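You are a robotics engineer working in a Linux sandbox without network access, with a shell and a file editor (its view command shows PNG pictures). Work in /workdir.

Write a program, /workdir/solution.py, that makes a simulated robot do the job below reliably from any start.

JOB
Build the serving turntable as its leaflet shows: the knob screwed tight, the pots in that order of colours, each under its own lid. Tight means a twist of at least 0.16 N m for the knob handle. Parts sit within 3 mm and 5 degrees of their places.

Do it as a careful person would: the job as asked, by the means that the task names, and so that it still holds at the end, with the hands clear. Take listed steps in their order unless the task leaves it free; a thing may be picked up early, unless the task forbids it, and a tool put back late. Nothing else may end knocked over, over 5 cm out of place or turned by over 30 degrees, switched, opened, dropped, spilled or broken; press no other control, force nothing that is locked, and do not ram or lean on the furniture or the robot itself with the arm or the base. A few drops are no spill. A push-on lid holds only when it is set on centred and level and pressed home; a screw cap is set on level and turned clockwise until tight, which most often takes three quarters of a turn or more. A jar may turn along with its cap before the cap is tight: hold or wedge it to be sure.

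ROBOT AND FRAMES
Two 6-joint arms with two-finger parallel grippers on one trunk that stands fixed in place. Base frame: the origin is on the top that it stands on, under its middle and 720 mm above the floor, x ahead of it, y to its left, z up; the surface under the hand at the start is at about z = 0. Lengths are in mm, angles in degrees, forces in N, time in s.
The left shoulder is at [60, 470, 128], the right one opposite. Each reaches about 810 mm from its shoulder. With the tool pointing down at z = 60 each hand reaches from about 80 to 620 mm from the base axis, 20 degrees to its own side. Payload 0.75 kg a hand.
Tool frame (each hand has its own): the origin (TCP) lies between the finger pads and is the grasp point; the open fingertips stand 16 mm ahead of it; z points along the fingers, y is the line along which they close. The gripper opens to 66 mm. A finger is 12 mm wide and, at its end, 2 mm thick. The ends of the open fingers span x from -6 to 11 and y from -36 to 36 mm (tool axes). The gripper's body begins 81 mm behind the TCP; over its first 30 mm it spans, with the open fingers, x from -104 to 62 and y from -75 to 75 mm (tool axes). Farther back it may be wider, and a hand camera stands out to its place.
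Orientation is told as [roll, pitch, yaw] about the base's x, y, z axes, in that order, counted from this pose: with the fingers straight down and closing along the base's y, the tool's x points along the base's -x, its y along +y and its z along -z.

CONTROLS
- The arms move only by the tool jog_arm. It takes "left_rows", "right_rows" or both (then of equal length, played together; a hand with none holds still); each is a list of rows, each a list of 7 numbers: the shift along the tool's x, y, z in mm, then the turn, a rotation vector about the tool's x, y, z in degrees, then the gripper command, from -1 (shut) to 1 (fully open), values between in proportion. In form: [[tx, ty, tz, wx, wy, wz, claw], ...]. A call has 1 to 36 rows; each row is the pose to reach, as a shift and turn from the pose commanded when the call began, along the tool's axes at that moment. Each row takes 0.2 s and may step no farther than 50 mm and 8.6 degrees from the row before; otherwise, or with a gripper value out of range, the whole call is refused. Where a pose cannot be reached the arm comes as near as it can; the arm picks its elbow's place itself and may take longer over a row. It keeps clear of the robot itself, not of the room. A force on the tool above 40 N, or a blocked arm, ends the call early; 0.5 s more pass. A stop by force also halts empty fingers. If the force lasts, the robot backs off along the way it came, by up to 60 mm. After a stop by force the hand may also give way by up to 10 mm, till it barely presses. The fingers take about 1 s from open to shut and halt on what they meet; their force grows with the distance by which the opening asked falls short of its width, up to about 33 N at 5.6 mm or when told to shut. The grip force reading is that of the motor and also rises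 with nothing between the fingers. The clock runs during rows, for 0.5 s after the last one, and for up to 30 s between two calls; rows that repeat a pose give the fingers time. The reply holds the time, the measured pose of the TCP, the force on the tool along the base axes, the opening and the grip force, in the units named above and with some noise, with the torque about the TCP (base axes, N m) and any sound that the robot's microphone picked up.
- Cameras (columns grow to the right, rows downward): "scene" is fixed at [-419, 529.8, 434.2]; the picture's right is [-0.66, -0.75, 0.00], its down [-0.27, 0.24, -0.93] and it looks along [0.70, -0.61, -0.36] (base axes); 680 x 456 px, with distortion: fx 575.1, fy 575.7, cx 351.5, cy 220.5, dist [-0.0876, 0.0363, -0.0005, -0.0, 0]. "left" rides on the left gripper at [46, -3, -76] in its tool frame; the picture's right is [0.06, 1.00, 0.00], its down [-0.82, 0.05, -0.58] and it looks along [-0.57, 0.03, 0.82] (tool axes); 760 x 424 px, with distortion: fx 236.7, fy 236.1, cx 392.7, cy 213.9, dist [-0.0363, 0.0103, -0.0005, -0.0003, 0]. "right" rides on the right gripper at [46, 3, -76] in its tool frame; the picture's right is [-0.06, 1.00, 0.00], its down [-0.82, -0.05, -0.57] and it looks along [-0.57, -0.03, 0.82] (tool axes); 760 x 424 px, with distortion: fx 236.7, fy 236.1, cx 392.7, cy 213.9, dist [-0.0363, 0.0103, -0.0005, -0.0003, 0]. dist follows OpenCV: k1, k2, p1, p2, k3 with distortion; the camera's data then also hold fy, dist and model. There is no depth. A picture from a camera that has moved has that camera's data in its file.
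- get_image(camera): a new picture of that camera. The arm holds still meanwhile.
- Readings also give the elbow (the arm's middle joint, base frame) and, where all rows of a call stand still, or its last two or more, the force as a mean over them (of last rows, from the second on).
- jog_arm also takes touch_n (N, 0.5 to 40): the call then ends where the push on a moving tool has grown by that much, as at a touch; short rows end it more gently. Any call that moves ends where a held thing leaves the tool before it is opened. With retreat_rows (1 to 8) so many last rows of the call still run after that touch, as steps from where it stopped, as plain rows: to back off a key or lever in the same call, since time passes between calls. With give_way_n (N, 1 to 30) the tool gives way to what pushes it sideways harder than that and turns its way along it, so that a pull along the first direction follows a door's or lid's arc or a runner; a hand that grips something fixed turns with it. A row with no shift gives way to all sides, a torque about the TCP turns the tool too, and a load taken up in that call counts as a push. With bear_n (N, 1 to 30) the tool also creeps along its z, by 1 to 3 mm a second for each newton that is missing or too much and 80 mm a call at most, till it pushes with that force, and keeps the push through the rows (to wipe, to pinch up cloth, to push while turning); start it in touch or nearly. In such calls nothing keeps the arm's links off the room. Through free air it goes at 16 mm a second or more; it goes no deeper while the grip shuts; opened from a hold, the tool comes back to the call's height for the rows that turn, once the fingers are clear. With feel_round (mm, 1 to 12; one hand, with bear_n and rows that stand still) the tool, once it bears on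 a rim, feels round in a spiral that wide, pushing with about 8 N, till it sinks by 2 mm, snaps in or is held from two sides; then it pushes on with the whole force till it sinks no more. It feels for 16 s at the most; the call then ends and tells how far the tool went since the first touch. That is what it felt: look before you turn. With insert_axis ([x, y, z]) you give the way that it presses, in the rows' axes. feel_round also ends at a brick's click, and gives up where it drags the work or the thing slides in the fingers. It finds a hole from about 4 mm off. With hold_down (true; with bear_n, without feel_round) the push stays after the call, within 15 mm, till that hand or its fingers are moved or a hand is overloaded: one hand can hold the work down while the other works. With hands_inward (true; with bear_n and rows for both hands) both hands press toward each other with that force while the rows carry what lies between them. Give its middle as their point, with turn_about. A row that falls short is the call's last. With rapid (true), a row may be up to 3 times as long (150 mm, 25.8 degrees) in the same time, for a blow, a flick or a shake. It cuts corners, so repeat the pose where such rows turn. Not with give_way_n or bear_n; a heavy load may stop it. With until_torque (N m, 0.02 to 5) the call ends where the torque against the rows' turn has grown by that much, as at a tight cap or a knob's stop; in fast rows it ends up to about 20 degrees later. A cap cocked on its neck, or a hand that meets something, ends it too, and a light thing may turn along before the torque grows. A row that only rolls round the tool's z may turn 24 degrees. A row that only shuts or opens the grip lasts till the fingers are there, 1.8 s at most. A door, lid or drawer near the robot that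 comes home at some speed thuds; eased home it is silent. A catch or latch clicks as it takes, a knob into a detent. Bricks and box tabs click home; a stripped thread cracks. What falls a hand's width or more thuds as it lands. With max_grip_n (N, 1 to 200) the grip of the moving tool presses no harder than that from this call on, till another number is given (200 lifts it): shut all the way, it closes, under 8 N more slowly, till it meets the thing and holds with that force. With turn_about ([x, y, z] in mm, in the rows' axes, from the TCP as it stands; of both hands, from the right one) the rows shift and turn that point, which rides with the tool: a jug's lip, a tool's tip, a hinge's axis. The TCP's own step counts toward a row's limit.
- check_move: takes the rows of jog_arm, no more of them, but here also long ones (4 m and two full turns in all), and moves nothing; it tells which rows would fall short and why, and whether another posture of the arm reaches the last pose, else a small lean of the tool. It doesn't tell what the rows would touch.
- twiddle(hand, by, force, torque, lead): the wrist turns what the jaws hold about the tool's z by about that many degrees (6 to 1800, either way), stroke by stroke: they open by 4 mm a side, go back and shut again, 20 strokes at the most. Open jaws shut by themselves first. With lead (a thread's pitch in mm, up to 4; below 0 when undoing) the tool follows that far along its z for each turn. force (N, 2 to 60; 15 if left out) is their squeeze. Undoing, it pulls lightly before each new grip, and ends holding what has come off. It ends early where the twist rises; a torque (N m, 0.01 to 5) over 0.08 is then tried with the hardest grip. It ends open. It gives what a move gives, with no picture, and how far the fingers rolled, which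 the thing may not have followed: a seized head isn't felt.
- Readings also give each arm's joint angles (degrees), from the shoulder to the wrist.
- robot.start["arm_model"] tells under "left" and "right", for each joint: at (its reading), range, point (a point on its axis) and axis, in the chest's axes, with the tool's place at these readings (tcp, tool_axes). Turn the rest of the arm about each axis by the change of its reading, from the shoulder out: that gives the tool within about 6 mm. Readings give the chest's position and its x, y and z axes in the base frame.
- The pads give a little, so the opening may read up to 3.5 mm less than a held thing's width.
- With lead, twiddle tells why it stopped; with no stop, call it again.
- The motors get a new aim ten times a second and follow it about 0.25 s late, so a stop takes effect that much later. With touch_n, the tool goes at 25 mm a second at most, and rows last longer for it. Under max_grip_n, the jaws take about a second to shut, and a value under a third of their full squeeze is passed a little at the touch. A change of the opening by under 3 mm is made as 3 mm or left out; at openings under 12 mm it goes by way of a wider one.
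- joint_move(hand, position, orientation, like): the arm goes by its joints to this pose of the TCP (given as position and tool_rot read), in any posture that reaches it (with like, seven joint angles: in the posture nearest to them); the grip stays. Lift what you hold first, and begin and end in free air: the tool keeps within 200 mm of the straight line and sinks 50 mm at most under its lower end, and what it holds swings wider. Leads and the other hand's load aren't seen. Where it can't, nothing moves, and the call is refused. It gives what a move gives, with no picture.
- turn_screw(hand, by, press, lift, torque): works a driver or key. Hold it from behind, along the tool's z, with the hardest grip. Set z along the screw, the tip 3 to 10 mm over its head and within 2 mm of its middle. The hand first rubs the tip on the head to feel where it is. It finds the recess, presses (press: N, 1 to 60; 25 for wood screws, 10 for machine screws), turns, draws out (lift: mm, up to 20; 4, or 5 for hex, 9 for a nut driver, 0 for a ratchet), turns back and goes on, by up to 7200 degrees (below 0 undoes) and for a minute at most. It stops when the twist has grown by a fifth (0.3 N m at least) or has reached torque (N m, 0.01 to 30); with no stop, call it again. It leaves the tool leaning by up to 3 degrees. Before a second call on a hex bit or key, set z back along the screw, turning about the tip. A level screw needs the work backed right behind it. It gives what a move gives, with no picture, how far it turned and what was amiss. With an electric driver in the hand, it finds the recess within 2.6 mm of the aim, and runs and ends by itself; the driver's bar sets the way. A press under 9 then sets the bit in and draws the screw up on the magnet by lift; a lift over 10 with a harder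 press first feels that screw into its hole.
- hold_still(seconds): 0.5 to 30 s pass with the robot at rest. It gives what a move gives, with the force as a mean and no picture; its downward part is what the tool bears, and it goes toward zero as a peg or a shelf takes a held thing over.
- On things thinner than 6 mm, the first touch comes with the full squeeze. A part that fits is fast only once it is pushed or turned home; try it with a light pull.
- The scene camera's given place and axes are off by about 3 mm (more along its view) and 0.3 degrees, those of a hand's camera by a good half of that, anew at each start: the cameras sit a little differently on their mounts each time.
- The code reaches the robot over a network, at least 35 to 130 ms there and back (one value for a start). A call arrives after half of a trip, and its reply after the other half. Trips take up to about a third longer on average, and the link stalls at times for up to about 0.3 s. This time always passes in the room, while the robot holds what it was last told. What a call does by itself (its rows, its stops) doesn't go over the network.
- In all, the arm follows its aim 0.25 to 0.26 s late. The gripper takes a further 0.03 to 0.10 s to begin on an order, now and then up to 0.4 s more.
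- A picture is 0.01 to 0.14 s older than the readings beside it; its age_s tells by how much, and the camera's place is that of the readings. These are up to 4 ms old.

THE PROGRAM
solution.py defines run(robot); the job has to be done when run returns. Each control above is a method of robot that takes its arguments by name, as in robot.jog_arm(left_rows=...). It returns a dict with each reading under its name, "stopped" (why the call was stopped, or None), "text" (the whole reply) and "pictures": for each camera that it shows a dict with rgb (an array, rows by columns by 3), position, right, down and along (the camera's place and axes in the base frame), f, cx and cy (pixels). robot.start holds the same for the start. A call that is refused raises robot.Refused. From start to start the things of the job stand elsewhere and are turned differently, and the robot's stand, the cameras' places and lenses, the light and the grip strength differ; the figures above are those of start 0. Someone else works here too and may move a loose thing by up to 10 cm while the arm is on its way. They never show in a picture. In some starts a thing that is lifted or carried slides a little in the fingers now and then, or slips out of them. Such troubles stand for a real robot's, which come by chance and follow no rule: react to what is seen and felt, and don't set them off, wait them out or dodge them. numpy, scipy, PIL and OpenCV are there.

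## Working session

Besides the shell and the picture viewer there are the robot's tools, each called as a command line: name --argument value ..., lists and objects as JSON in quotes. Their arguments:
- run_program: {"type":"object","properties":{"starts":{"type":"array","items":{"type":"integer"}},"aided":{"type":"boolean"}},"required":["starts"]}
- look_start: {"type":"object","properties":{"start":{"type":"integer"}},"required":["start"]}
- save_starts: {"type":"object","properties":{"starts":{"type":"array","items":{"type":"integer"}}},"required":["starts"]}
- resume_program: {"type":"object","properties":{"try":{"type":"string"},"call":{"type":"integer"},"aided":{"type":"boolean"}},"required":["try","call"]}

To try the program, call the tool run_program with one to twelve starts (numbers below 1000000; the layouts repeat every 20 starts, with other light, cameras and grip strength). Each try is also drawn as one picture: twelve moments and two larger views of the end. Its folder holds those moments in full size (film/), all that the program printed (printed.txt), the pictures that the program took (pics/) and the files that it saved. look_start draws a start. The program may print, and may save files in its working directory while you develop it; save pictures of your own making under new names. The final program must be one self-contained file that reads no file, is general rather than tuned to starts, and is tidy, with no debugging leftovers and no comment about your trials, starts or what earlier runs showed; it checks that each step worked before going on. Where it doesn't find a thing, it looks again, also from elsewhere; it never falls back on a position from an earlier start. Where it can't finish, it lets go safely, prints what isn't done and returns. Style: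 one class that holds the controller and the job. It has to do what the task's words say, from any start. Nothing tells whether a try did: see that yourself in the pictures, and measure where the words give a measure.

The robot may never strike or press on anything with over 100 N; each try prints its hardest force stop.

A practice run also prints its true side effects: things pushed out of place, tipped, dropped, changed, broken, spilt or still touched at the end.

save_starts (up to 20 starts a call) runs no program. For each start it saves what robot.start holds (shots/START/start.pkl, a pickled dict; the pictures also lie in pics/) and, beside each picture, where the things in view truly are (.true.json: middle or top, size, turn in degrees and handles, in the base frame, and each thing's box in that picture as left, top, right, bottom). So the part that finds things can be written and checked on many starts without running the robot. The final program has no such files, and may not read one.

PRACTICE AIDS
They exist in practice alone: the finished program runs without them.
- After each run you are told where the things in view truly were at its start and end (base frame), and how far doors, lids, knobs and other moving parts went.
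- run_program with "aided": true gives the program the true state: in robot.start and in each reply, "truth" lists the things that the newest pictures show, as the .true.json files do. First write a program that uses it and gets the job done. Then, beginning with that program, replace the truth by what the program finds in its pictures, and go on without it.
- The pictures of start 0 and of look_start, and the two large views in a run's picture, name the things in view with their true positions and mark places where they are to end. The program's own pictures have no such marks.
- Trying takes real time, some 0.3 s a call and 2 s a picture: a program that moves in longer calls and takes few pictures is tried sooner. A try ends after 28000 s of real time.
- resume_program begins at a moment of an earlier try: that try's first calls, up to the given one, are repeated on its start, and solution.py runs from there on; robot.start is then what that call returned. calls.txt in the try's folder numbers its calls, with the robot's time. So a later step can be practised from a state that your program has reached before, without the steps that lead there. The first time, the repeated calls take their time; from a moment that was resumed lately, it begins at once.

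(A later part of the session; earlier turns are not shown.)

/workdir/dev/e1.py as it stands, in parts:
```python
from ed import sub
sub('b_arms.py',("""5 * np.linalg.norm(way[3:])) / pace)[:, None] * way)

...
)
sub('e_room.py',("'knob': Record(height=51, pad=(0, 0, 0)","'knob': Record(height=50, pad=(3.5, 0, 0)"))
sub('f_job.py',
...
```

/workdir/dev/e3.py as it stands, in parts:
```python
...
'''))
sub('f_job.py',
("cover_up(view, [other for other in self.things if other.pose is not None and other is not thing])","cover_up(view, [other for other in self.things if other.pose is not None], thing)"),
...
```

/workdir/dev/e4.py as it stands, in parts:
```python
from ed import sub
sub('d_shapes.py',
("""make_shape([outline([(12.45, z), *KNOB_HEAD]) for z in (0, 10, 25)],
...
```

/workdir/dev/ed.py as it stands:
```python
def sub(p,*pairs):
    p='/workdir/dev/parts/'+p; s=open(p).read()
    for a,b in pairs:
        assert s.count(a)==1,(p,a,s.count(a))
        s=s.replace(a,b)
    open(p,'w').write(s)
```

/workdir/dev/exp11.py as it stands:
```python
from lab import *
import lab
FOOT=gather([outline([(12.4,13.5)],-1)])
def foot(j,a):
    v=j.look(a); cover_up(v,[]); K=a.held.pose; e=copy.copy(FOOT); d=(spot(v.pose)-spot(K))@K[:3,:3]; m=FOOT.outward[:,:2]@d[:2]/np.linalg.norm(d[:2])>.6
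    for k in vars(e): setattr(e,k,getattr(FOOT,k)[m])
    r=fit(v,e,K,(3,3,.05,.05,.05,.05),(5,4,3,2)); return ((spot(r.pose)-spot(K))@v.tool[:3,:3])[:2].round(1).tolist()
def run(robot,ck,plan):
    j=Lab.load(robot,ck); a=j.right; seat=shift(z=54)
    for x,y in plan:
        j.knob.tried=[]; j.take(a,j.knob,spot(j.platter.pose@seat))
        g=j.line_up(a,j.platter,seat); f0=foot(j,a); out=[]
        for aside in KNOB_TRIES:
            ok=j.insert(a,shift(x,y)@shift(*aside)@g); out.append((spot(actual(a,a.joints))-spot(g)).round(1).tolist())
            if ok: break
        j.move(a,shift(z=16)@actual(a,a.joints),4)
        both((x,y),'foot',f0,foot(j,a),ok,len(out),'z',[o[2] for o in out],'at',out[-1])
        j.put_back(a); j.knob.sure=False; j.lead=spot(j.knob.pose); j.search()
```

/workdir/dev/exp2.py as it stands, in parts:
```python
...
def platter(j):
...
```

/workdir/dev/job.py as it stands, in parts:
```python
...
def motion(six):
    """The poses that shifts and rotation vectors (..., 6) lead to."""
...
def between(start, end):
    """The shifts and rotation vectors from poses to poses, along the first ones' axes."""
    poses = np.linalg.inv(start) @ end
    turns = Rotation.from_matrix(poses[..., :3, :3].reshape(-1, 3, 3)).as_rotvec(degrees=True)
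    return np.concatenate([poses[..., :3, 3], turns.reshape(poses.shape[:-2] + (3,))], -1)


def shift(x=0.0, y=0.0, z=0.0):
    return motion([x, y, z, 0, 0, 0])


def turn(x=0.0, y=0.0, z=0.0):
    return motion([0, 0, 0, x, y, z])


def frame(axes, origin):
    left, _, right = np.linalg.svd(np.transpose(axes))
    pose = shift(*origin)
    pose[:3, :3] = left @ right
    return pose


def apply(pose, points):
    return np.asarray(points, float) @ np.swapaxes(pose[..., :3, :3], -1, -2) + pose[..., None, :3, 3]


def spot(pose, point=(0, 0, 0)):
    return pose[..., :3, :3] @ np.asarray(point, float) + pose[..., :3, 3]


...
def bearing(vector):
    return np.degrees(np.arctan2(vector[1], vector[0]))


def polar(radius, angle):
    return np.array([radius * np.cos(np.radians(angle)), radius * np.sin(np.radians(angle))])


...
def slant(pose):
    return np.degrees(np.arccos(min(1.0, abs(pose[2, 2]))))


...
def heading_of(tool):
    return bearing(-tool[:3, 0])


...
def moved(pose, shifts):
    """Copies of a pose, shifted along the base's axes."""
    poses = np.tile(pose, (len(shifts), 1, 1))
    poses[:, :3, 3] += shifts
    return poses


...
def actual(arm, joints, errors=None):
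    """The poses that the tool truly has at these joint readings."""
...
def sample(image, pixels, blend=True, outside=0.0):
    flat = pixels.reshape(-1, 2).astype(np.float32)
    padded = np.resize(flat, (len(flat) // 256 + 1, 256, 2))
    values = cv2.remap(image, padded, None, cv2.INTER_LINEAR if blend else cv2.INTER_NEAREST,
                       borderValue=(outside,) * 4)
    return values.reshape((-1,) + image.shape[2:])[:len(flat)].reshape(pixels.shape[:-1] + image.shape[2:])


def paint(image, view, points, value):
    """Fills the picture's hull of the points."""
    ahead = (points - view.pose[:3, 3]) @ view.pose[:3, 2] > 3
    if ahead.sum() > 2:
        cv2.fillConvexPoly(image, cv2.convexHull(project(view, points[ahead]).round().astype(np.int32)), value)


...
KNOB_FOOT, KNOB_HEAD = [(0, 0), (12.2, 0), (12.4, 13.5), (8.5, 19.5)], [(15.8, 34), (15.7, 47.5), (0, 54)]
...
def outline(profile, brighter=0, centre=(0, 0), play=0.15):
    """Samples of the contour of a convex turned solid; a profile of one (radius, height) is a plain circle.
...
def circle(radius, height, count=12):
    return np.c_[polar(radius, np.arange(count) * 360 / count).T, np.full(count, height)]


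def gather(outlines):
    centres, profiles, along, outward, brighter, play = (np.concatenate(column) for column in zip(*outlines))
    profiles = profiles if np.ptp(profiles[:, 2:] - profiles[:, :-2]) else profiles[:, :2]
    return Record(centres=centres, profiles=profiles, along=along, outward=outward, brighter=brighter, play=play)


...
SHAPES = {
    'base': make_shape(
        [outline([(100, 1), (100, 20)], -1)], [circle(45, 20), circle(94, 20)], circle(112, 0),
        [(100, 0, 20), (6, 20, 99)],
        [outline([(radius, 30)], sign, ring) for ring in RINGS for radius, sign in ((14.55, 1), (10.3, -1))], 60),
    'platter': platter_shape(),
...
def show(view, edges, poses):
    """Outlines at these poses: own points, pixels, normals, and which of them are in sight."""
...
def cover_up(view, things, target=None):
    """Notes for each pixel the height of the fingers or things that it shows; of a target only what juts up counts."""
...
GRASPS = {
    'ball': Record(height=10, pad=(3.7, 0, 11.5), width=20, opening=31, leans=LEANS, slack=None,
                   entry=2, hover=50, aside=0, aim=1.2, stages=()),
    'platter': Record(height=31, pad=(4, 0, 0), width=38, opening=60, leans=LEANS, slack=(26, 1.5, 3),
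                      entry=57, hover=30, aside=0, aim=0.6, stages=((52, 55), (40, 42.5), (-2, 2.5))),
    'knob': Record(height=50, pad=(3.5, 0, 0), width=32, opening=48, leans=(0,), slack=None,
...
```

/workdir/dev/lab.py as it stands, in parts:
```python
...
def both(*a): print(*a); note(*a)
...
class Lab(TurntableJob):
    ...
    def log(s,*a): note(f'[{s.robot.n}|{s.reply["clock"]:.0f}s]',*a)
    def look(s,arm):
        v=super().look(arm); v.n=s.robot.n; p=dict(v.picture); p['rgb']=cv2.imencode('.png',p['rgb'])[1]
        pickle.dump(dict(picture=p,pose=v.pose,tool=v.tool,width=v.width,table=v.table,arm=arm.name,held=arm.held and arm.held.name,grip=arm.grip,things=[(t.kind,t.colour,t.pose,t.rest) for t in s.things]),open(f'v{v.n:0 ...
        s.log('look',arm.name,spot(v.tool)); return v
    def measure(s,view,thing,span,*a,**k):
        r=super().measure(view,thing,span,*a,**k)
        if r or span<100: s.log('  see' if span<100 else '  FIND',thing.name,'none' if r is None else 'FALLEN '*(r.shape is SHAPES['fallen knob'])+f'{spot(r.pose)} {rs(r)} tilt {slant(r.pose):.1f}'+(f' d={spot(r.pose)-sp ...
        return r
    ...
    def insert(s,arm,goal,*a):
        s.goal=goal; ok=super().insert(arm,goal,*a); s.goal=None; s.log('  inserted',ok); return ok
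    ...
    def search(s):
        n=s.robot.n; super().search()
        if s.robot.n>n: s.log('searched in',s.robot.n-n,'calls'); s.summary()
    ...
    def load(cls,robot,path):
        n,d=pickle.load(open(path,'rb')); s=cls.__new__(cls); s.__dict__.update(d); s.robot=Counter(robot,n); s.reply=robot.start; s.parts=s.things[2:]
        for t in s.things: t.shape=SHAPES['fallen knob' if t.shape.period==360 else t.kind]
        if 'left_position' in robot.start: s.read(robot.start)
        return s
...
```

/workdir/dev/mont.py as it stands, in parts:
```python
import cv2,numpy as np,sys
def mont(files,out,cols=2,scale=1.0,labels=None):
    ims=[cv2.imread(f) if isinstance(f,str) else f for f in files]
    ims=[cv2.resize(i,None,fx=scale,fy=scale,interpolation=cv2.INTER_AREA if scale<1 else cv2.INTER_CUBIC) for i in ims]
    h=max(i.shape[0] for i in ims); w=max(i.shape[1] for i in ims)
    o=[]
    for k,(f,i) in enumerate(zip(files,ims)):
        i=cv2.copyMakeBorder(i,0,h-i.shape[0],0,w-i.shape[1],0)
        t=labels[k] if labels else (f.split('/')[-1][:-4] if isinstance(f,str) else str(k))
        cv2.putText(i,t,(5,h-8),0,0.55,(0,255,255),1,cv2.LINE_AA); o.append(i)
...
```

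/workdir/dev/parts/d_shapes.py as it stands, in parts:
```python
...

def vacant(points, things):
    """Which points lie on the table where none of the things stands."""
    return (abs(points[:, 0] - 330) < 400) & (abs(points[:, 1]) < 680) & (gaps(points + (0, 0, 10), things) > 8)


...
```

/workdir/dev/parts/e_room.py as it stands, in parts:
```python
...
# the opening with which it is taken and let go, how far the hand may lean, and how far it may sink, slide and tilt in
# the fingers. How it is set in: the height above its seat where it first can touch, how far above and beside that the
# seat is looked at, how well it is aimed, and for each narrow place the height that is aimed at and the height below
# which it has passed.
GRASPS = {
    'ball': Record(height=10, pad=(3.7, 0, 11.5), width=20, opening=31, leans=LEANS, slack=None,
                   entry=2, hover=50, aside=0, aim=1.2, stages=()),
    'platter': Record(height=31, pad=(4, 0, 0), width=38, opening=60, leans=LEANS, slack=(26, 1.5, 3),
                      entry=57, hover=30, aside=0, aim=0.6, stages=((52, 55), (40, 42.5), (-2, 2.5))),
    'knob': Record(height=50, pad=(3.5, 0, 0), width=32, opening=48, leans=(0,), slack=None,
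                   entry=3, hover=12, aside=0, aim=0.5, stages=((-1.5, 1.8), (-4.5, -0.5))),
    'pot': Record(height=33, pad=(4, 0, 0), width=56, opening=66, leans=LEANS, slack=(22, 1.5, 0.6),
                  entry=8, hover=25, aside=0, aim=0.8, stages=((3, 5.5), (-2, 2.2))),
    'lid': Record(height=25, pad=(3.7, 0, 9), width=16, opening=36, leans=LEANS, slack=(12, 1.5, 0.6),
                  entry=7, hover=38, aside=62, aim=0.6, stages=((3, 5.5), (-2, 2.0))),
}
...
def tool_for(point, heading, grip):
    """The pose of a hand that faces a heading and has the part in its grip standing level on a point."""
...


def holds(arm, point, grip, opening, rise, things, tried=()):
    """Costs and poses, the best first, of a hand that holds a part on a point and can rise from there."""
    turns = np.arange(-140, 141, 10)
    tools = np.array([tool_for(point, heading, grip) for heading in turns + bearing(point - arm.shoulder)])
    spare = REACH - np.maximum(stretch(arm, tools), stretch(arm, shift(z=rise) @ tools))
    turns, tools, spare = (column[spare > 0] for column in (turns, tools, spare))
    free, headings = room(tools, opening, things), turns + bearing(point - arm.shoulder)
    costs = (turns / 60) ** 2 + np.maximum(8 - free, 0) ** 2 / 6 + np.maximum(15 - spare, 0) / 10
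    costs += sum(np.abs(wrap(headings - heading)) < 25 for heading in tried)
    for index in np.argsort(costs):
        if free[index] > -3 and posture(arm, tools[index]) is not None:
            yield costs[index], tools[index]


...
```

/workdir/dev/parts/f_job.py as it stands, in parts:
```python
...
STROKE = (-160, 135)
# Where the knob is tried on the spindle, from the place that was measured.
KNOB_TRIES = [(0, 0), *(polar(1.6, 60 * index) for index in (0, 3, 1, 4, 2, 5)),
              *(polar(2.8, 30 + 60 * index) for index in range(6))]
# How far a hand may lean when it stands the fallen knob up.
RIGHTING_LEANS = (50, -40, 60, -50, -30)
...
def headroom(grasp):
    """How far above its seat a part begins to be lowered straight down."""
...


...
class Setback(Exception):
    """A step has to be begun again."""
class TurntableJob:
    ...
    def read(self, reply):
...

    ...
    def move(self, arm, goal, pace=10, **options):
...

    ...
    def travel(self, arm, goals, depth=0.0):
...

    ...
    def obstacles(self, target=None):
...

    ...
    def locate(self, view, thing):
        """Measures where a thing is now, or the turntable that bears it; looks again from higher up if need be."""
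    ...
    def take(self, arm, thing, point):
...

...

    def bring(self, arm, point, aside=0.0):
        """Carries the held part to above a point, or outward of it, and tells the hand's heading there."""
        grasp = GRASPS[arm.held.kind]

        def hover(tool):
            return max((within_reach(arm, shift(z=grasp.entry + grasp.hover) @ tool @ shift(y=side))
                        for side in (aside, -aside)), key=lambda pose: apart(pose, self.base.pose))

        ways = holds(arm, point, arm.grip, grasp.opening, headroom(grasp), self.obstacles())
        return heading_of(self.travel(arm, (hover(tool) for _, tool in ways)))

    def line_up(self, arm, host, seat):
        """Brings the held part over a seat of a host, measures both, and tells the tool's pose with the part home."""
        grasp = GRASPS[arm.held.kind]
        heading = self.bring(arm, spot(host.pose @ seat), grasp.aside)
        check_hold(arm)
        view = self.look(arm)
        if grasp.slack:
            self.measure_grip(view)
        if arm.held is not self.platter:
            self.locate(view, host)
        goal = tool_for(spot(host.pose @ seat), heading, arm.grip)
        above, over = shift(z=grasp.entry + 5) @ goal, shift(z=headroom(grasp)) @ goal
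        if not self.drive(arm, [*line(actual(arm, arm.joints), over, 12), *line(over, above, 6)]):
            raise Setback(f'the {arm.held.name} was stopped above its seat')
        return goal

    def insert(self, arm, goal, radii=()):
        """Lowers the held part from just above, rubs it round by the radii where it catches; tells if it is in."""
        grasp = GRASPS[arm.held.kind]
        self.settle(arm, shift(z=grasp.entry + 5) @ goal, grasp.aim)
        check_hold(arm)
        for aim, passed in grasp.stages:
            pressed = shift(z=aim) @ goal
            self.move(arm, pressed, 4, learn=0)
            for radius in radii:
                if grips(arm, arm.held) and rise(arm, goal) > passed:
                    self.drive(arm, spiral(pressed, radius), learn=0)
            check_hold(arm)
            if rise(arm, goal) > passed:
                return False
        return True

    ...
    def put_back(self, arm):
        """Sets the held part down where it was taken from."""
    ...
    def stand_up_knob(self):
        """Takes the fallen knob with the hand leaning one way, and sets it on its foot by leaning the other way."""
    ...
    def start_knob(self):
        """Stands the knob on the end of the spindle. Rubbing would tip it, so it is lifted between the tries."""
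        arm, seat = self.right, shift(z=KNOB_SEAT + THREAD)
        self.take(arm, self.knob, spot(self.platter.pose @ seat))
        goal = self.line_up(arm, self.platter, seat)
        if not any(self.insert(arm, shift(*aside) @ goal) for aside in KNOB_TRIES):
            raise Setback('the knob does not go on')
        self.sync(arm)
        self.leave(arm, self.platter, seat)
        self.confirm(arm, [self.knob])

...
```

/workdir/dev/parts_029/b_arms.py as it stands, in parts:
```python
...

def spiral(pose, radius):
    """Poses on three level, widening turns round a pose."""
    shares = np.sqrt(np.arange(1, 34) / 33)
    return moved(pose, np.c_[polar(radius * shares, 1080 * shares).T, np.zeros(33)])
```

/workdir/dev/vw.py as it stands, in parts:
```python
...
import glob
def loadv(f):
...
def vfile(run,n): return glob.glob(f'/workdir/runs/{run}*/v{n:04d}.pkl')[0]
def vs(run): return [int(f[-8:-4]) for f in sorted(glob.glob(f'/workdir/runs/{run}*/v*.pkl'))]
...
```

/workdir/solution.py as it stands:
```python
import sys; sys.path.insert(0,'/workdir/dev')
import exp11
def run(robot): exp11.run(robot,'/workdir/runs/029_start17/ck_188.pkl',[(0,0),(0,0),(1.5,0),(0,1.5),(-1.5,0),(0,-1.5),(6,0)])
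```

View /workdir/view/a.jpg

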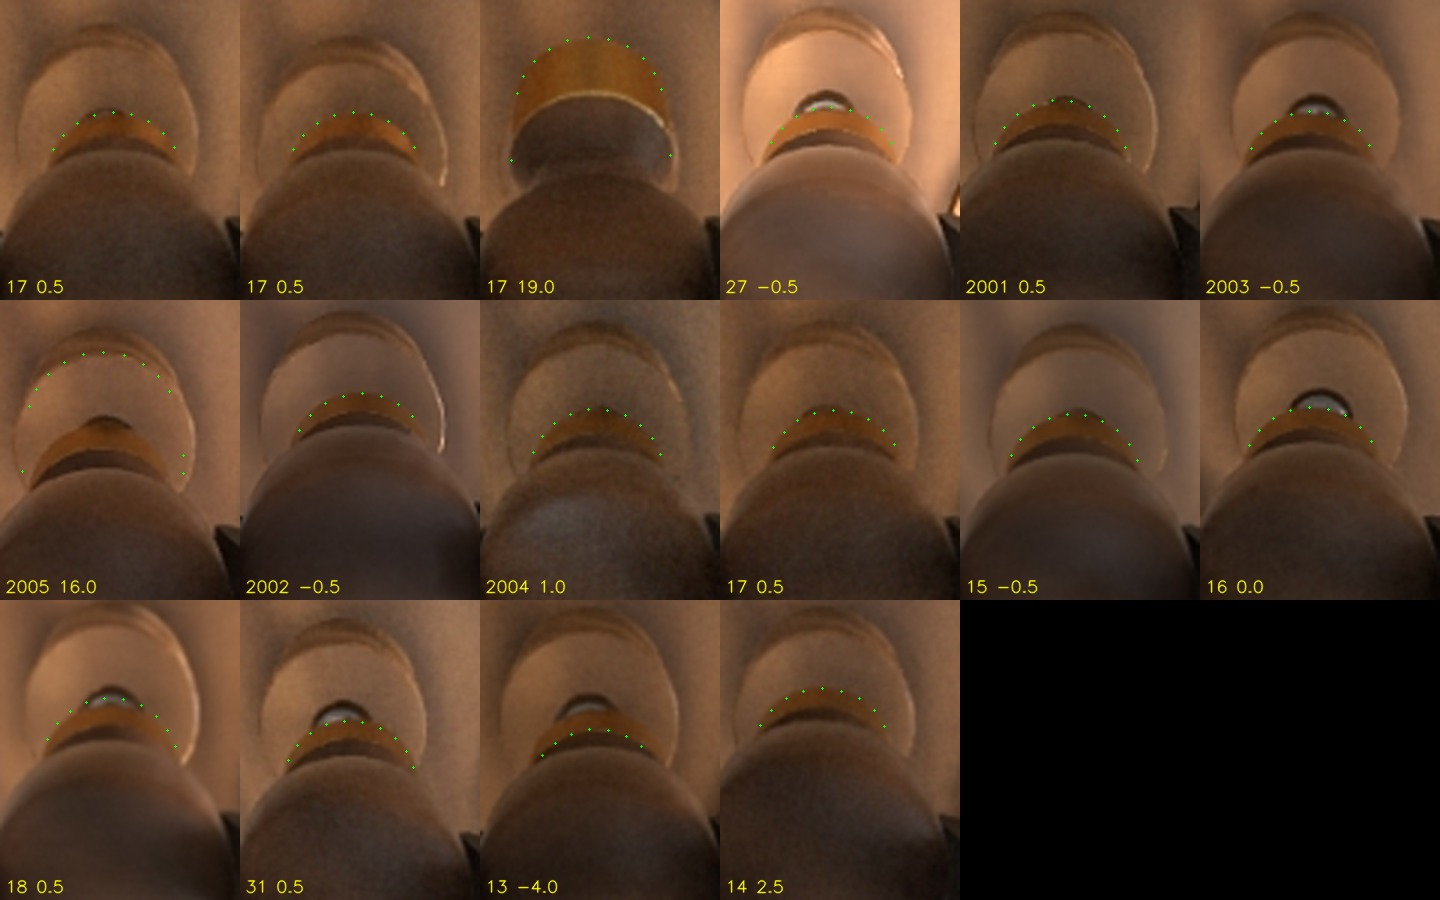

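```bash
cd /workdir/dev && cat > exp12.py <<'E'
from lab import *
import lab
COLLAR=gather([outline(KNOB_FOOT[1:3],play=.3)])
def knob_tilt(v,K):
    cover_up(v,[])
    paint(v.cover,v,apply(K,np.vstack([circle(16.6,33,24),circle(16.6,48,24)])),1000)
    pivot=shift(*spot(K,(0,0,42))); pivot[:3,:3]=v.tool[:3,:3]
    A=np.arange(-6,35,.5)
    poses=np.array([pivot@turn(y=a)@np.linalg.inv(pivot)@K for a in A])
    _,px,nm,seen=show(v,COLLAR,poses)
    c=sample(v.shades,px+2*nm)[...,1]-sample(v.shades,px-2*nm)[...,1]
    sc=(c*seen).sum(1)/(seen.sum(1)+3)
    return float(A[sc.argmax()]),round(float(sc.max()),2),poses[sc.argmax()]
def tilt(j,a):
    v=j.look(a); return knob_tilt(v,a.held.pose)
def over(j,a,seat,j6):
    p=spot(j.platter.pose@seat); h=bearing(p-a.shoulder)+j6
    j.travel(a,[shift(z=15)@tool_for(p,h,a.grip)]); v=j.look(a); j.locate(v,j.platter)
    g=tool_for(spot(j.platter.pose@seat),h,a.grip); j.move(a,shift(z=8)@g,6); return g,h-j6,knob_tilt(v,a.held.pose)[0]
def back(j,a):
    j.move(a,shift(z=14)@actual(a,a.joints),4); t,s,P=tilt(j,a); a.grip=np.linalg.inv(actual(a,a.joints))@P
    j.put_back(a); j.knob.sure=False; j.lead=spot(j.knob.pose); j.search()
    if j.knob.shape is SHAPES['fallen knob']: both('fell'); j.stand_up_knob(); j.knob.sure=False; j.search()
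    return t,s
def run(robot,ck):
    j=Lab.load(robot,ck); a=j.right; seat=shift(z=54)
    for h,j6 in [(50,0),(41,0),(50,90),(41,90)]:
        GRASPS['knob'].height=h
        j.knob.tried=[]; j.take(a,j.knob,spot(j.platter.pose@seat)); w=a.width
        g,rad,t0=over(j,a,seat,j6); out=[]; R=turn(z=rad)[:3,:3]
        miss=shift(*polar(4,rad+90))@g
        for k in range(4):
            ok=j.insert(a,miss); out.append(((spot(actual(a,a.joints))-spot(miss))@R).round(1).tolist())
        both(h,j6,'w',w,'tilt',t0,back(j,a),out)
E
printf "import sys; sys.path.insert(0,'/workdir/dev')\nimport exp12\ndef run(robot): exp12.run(robot,'/workdir/runs/029_start17/ck_188.pkl')\n" > ../solution.py
cat > t24.py <<'E'
from vw import *
from exp12 import knob_tilt
import re
L=[('040_start17',n) for n in (201,203,271)]
for run in ['034_start27','034_start2001','034_start2003','034_start2005','036_start2002','036_start2004','029_start17','029_start15','029_start16','029_start18','029_start31','027_start13','027_start14']:
    T=open(f'/workdir/runs/{run}/log.txt').read(); k=int(re.search(r'\[(\d+)\|\d+s\] shut on knob',T)[1]); L.append((run,[n for n in vs(run) if n>k][0]))
print([knob_tilt(v,v.tool@v.d['grip'])[:2] for v in (loadv(vfile(*x)) for x in L)])
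E
python t24.py
```

```text
[(0.0, 0.24), (0.0, 0.23), (18.5, 0.28), (-1.0, 0.26), (-0.5, 0.22), (-1.0, 0.25), (-1.0, 0.2), (-0.5, 0.23), (0.5, 0.25), (0.5, 0.22), (-1.0, 0.25), (-0.5, 0.28), (-1.5, 0.23), (0.5, 0.22), (0.0, 0.22), (2.5, 0.22)]
```

resume_program --try "029_start17" --call 188

```text
start 17: the program ran to its end; ended at 471 s after 162 calls; force stops 0; side effects: none; picture: runs/041_start17/film.png
truly, at the start (base frame, mm): turntable base middle [285.0, -87.0, 50.0], turned -92.0 degrees; steel ball middle [166.0, 318.0, 21.0], turned -81.0 degrees; steel ball middle [175.0, 267.0, 21.0], turned -81.0 degrees; steel ball middle [183.0, 215.0, 21.0], turned -81.0 degrees; steel ball middle [191.0, 164.0, 21.0], turned -81.0 degrees; steel ball middle [200.0, 113.0, 21.0], turned -81.0 degrees; steel ball middle [208.0, 62.0, 21.0], turned -81.0 degrees; platter middle [366.0, 191.0, 22.0], turned -89.0 degrees; relish pot middle [400.0, -254.0, 21.0], turned -58.0 degrees; pot lid middle [214.0, -485.0, 16.0], turned -82.0 degrees; relish pot middle [487.0, -285.0, 21.0], turned -92.0 degrees; pot lid middle [170.0, -265.0, 16.0], turned -109.0 degrees; relish pot middle [313.0, -264.0, 21.0], turned -95.0 degrees; pot lid middle [342.0, -495.0, 16.0], turned -93.0 degrees; relish pot middle [568.0, -350.0, 21.0], turned -90.0 degrees; pot lid middle [217.0, -358.0, 16.0], turned -107.0 degrees
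truly, at the end (base frame, mm): turntable base middle [285.0, -87.0, 50.0], turned -92.0 degrees; platter middle [285.0, -88.0, 64.0], turned -114.0 degrees; relish pot middle [400.0, -254.0, 21.0], turned -58.0 degrees; pot lid middle [214.0, -485.0, 16.0], turned -82.0 degrees; relish pot middle [487.0, -285.0, 21.0], turned -92.0 degrees; pot lid middle [170.0, -265.0, 16.0], turned -109.0 degrees; relish pot middle [313.0, -264.0, 21.0], turned -95.0 degrees; pot lid middle [342.0, -495.0, 16.0], turned -93.0 degrees; relish pot middle [568.0, -350.0, 21.0], turned -90.0 degrees; pot lid middle [217.0, -358.0, 16.0], turned -107.0 degrees; relish pot middle [388.0, -377.0, 21.0], turned -90.0 degrees; pot lid middle [301.0, -376.0, 16.0], turned -100.0 degrees; knob handle middle [402.0, -458.0, 27.0], turned -80.0 degrees; rosette middle [280.0, 430.0, 8.0], turned -90.0 degrees; rosette middle [220.0, 430.0, 8.0], turned -90.0 degrees; rosette middle [340.0, 430.0, 8.0], turned -90.0 degrees
50 0 w 30.4 tilt -1.0 (5.5, 0.33) [[1.3, 0.5, 2.3], [1.1, 0.6, 2.1], [-0.0, -0.1, 2.4], [0.7, -0.2, 2.2]]
41 0 w 30.8 tilt -0.5 (5.0, 0.32) [[1.6, -0.0, 2.8], [1.5, 0.5, 2.6], [0.5, 0.6, 2.8], [-0.1, -0.4, 3.0]]
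50 90 w 30.4 tilt -0.5 (1.5, 0.28) [[0.0, -0.3, 3.5], [-0.8, 1.0, 3.0], [-0.3, -0.7, 2.8], [0.5, -0.5, 2.7]]
41 90 w 30.6 tilt 0.0 (0.5, 0.28) [[0.0, -1.3, 3.5], [-0.2, 0.1, 3.3], [-0.1, 0.5, 3.2], [0.2, -0.9, 3.1]]
```

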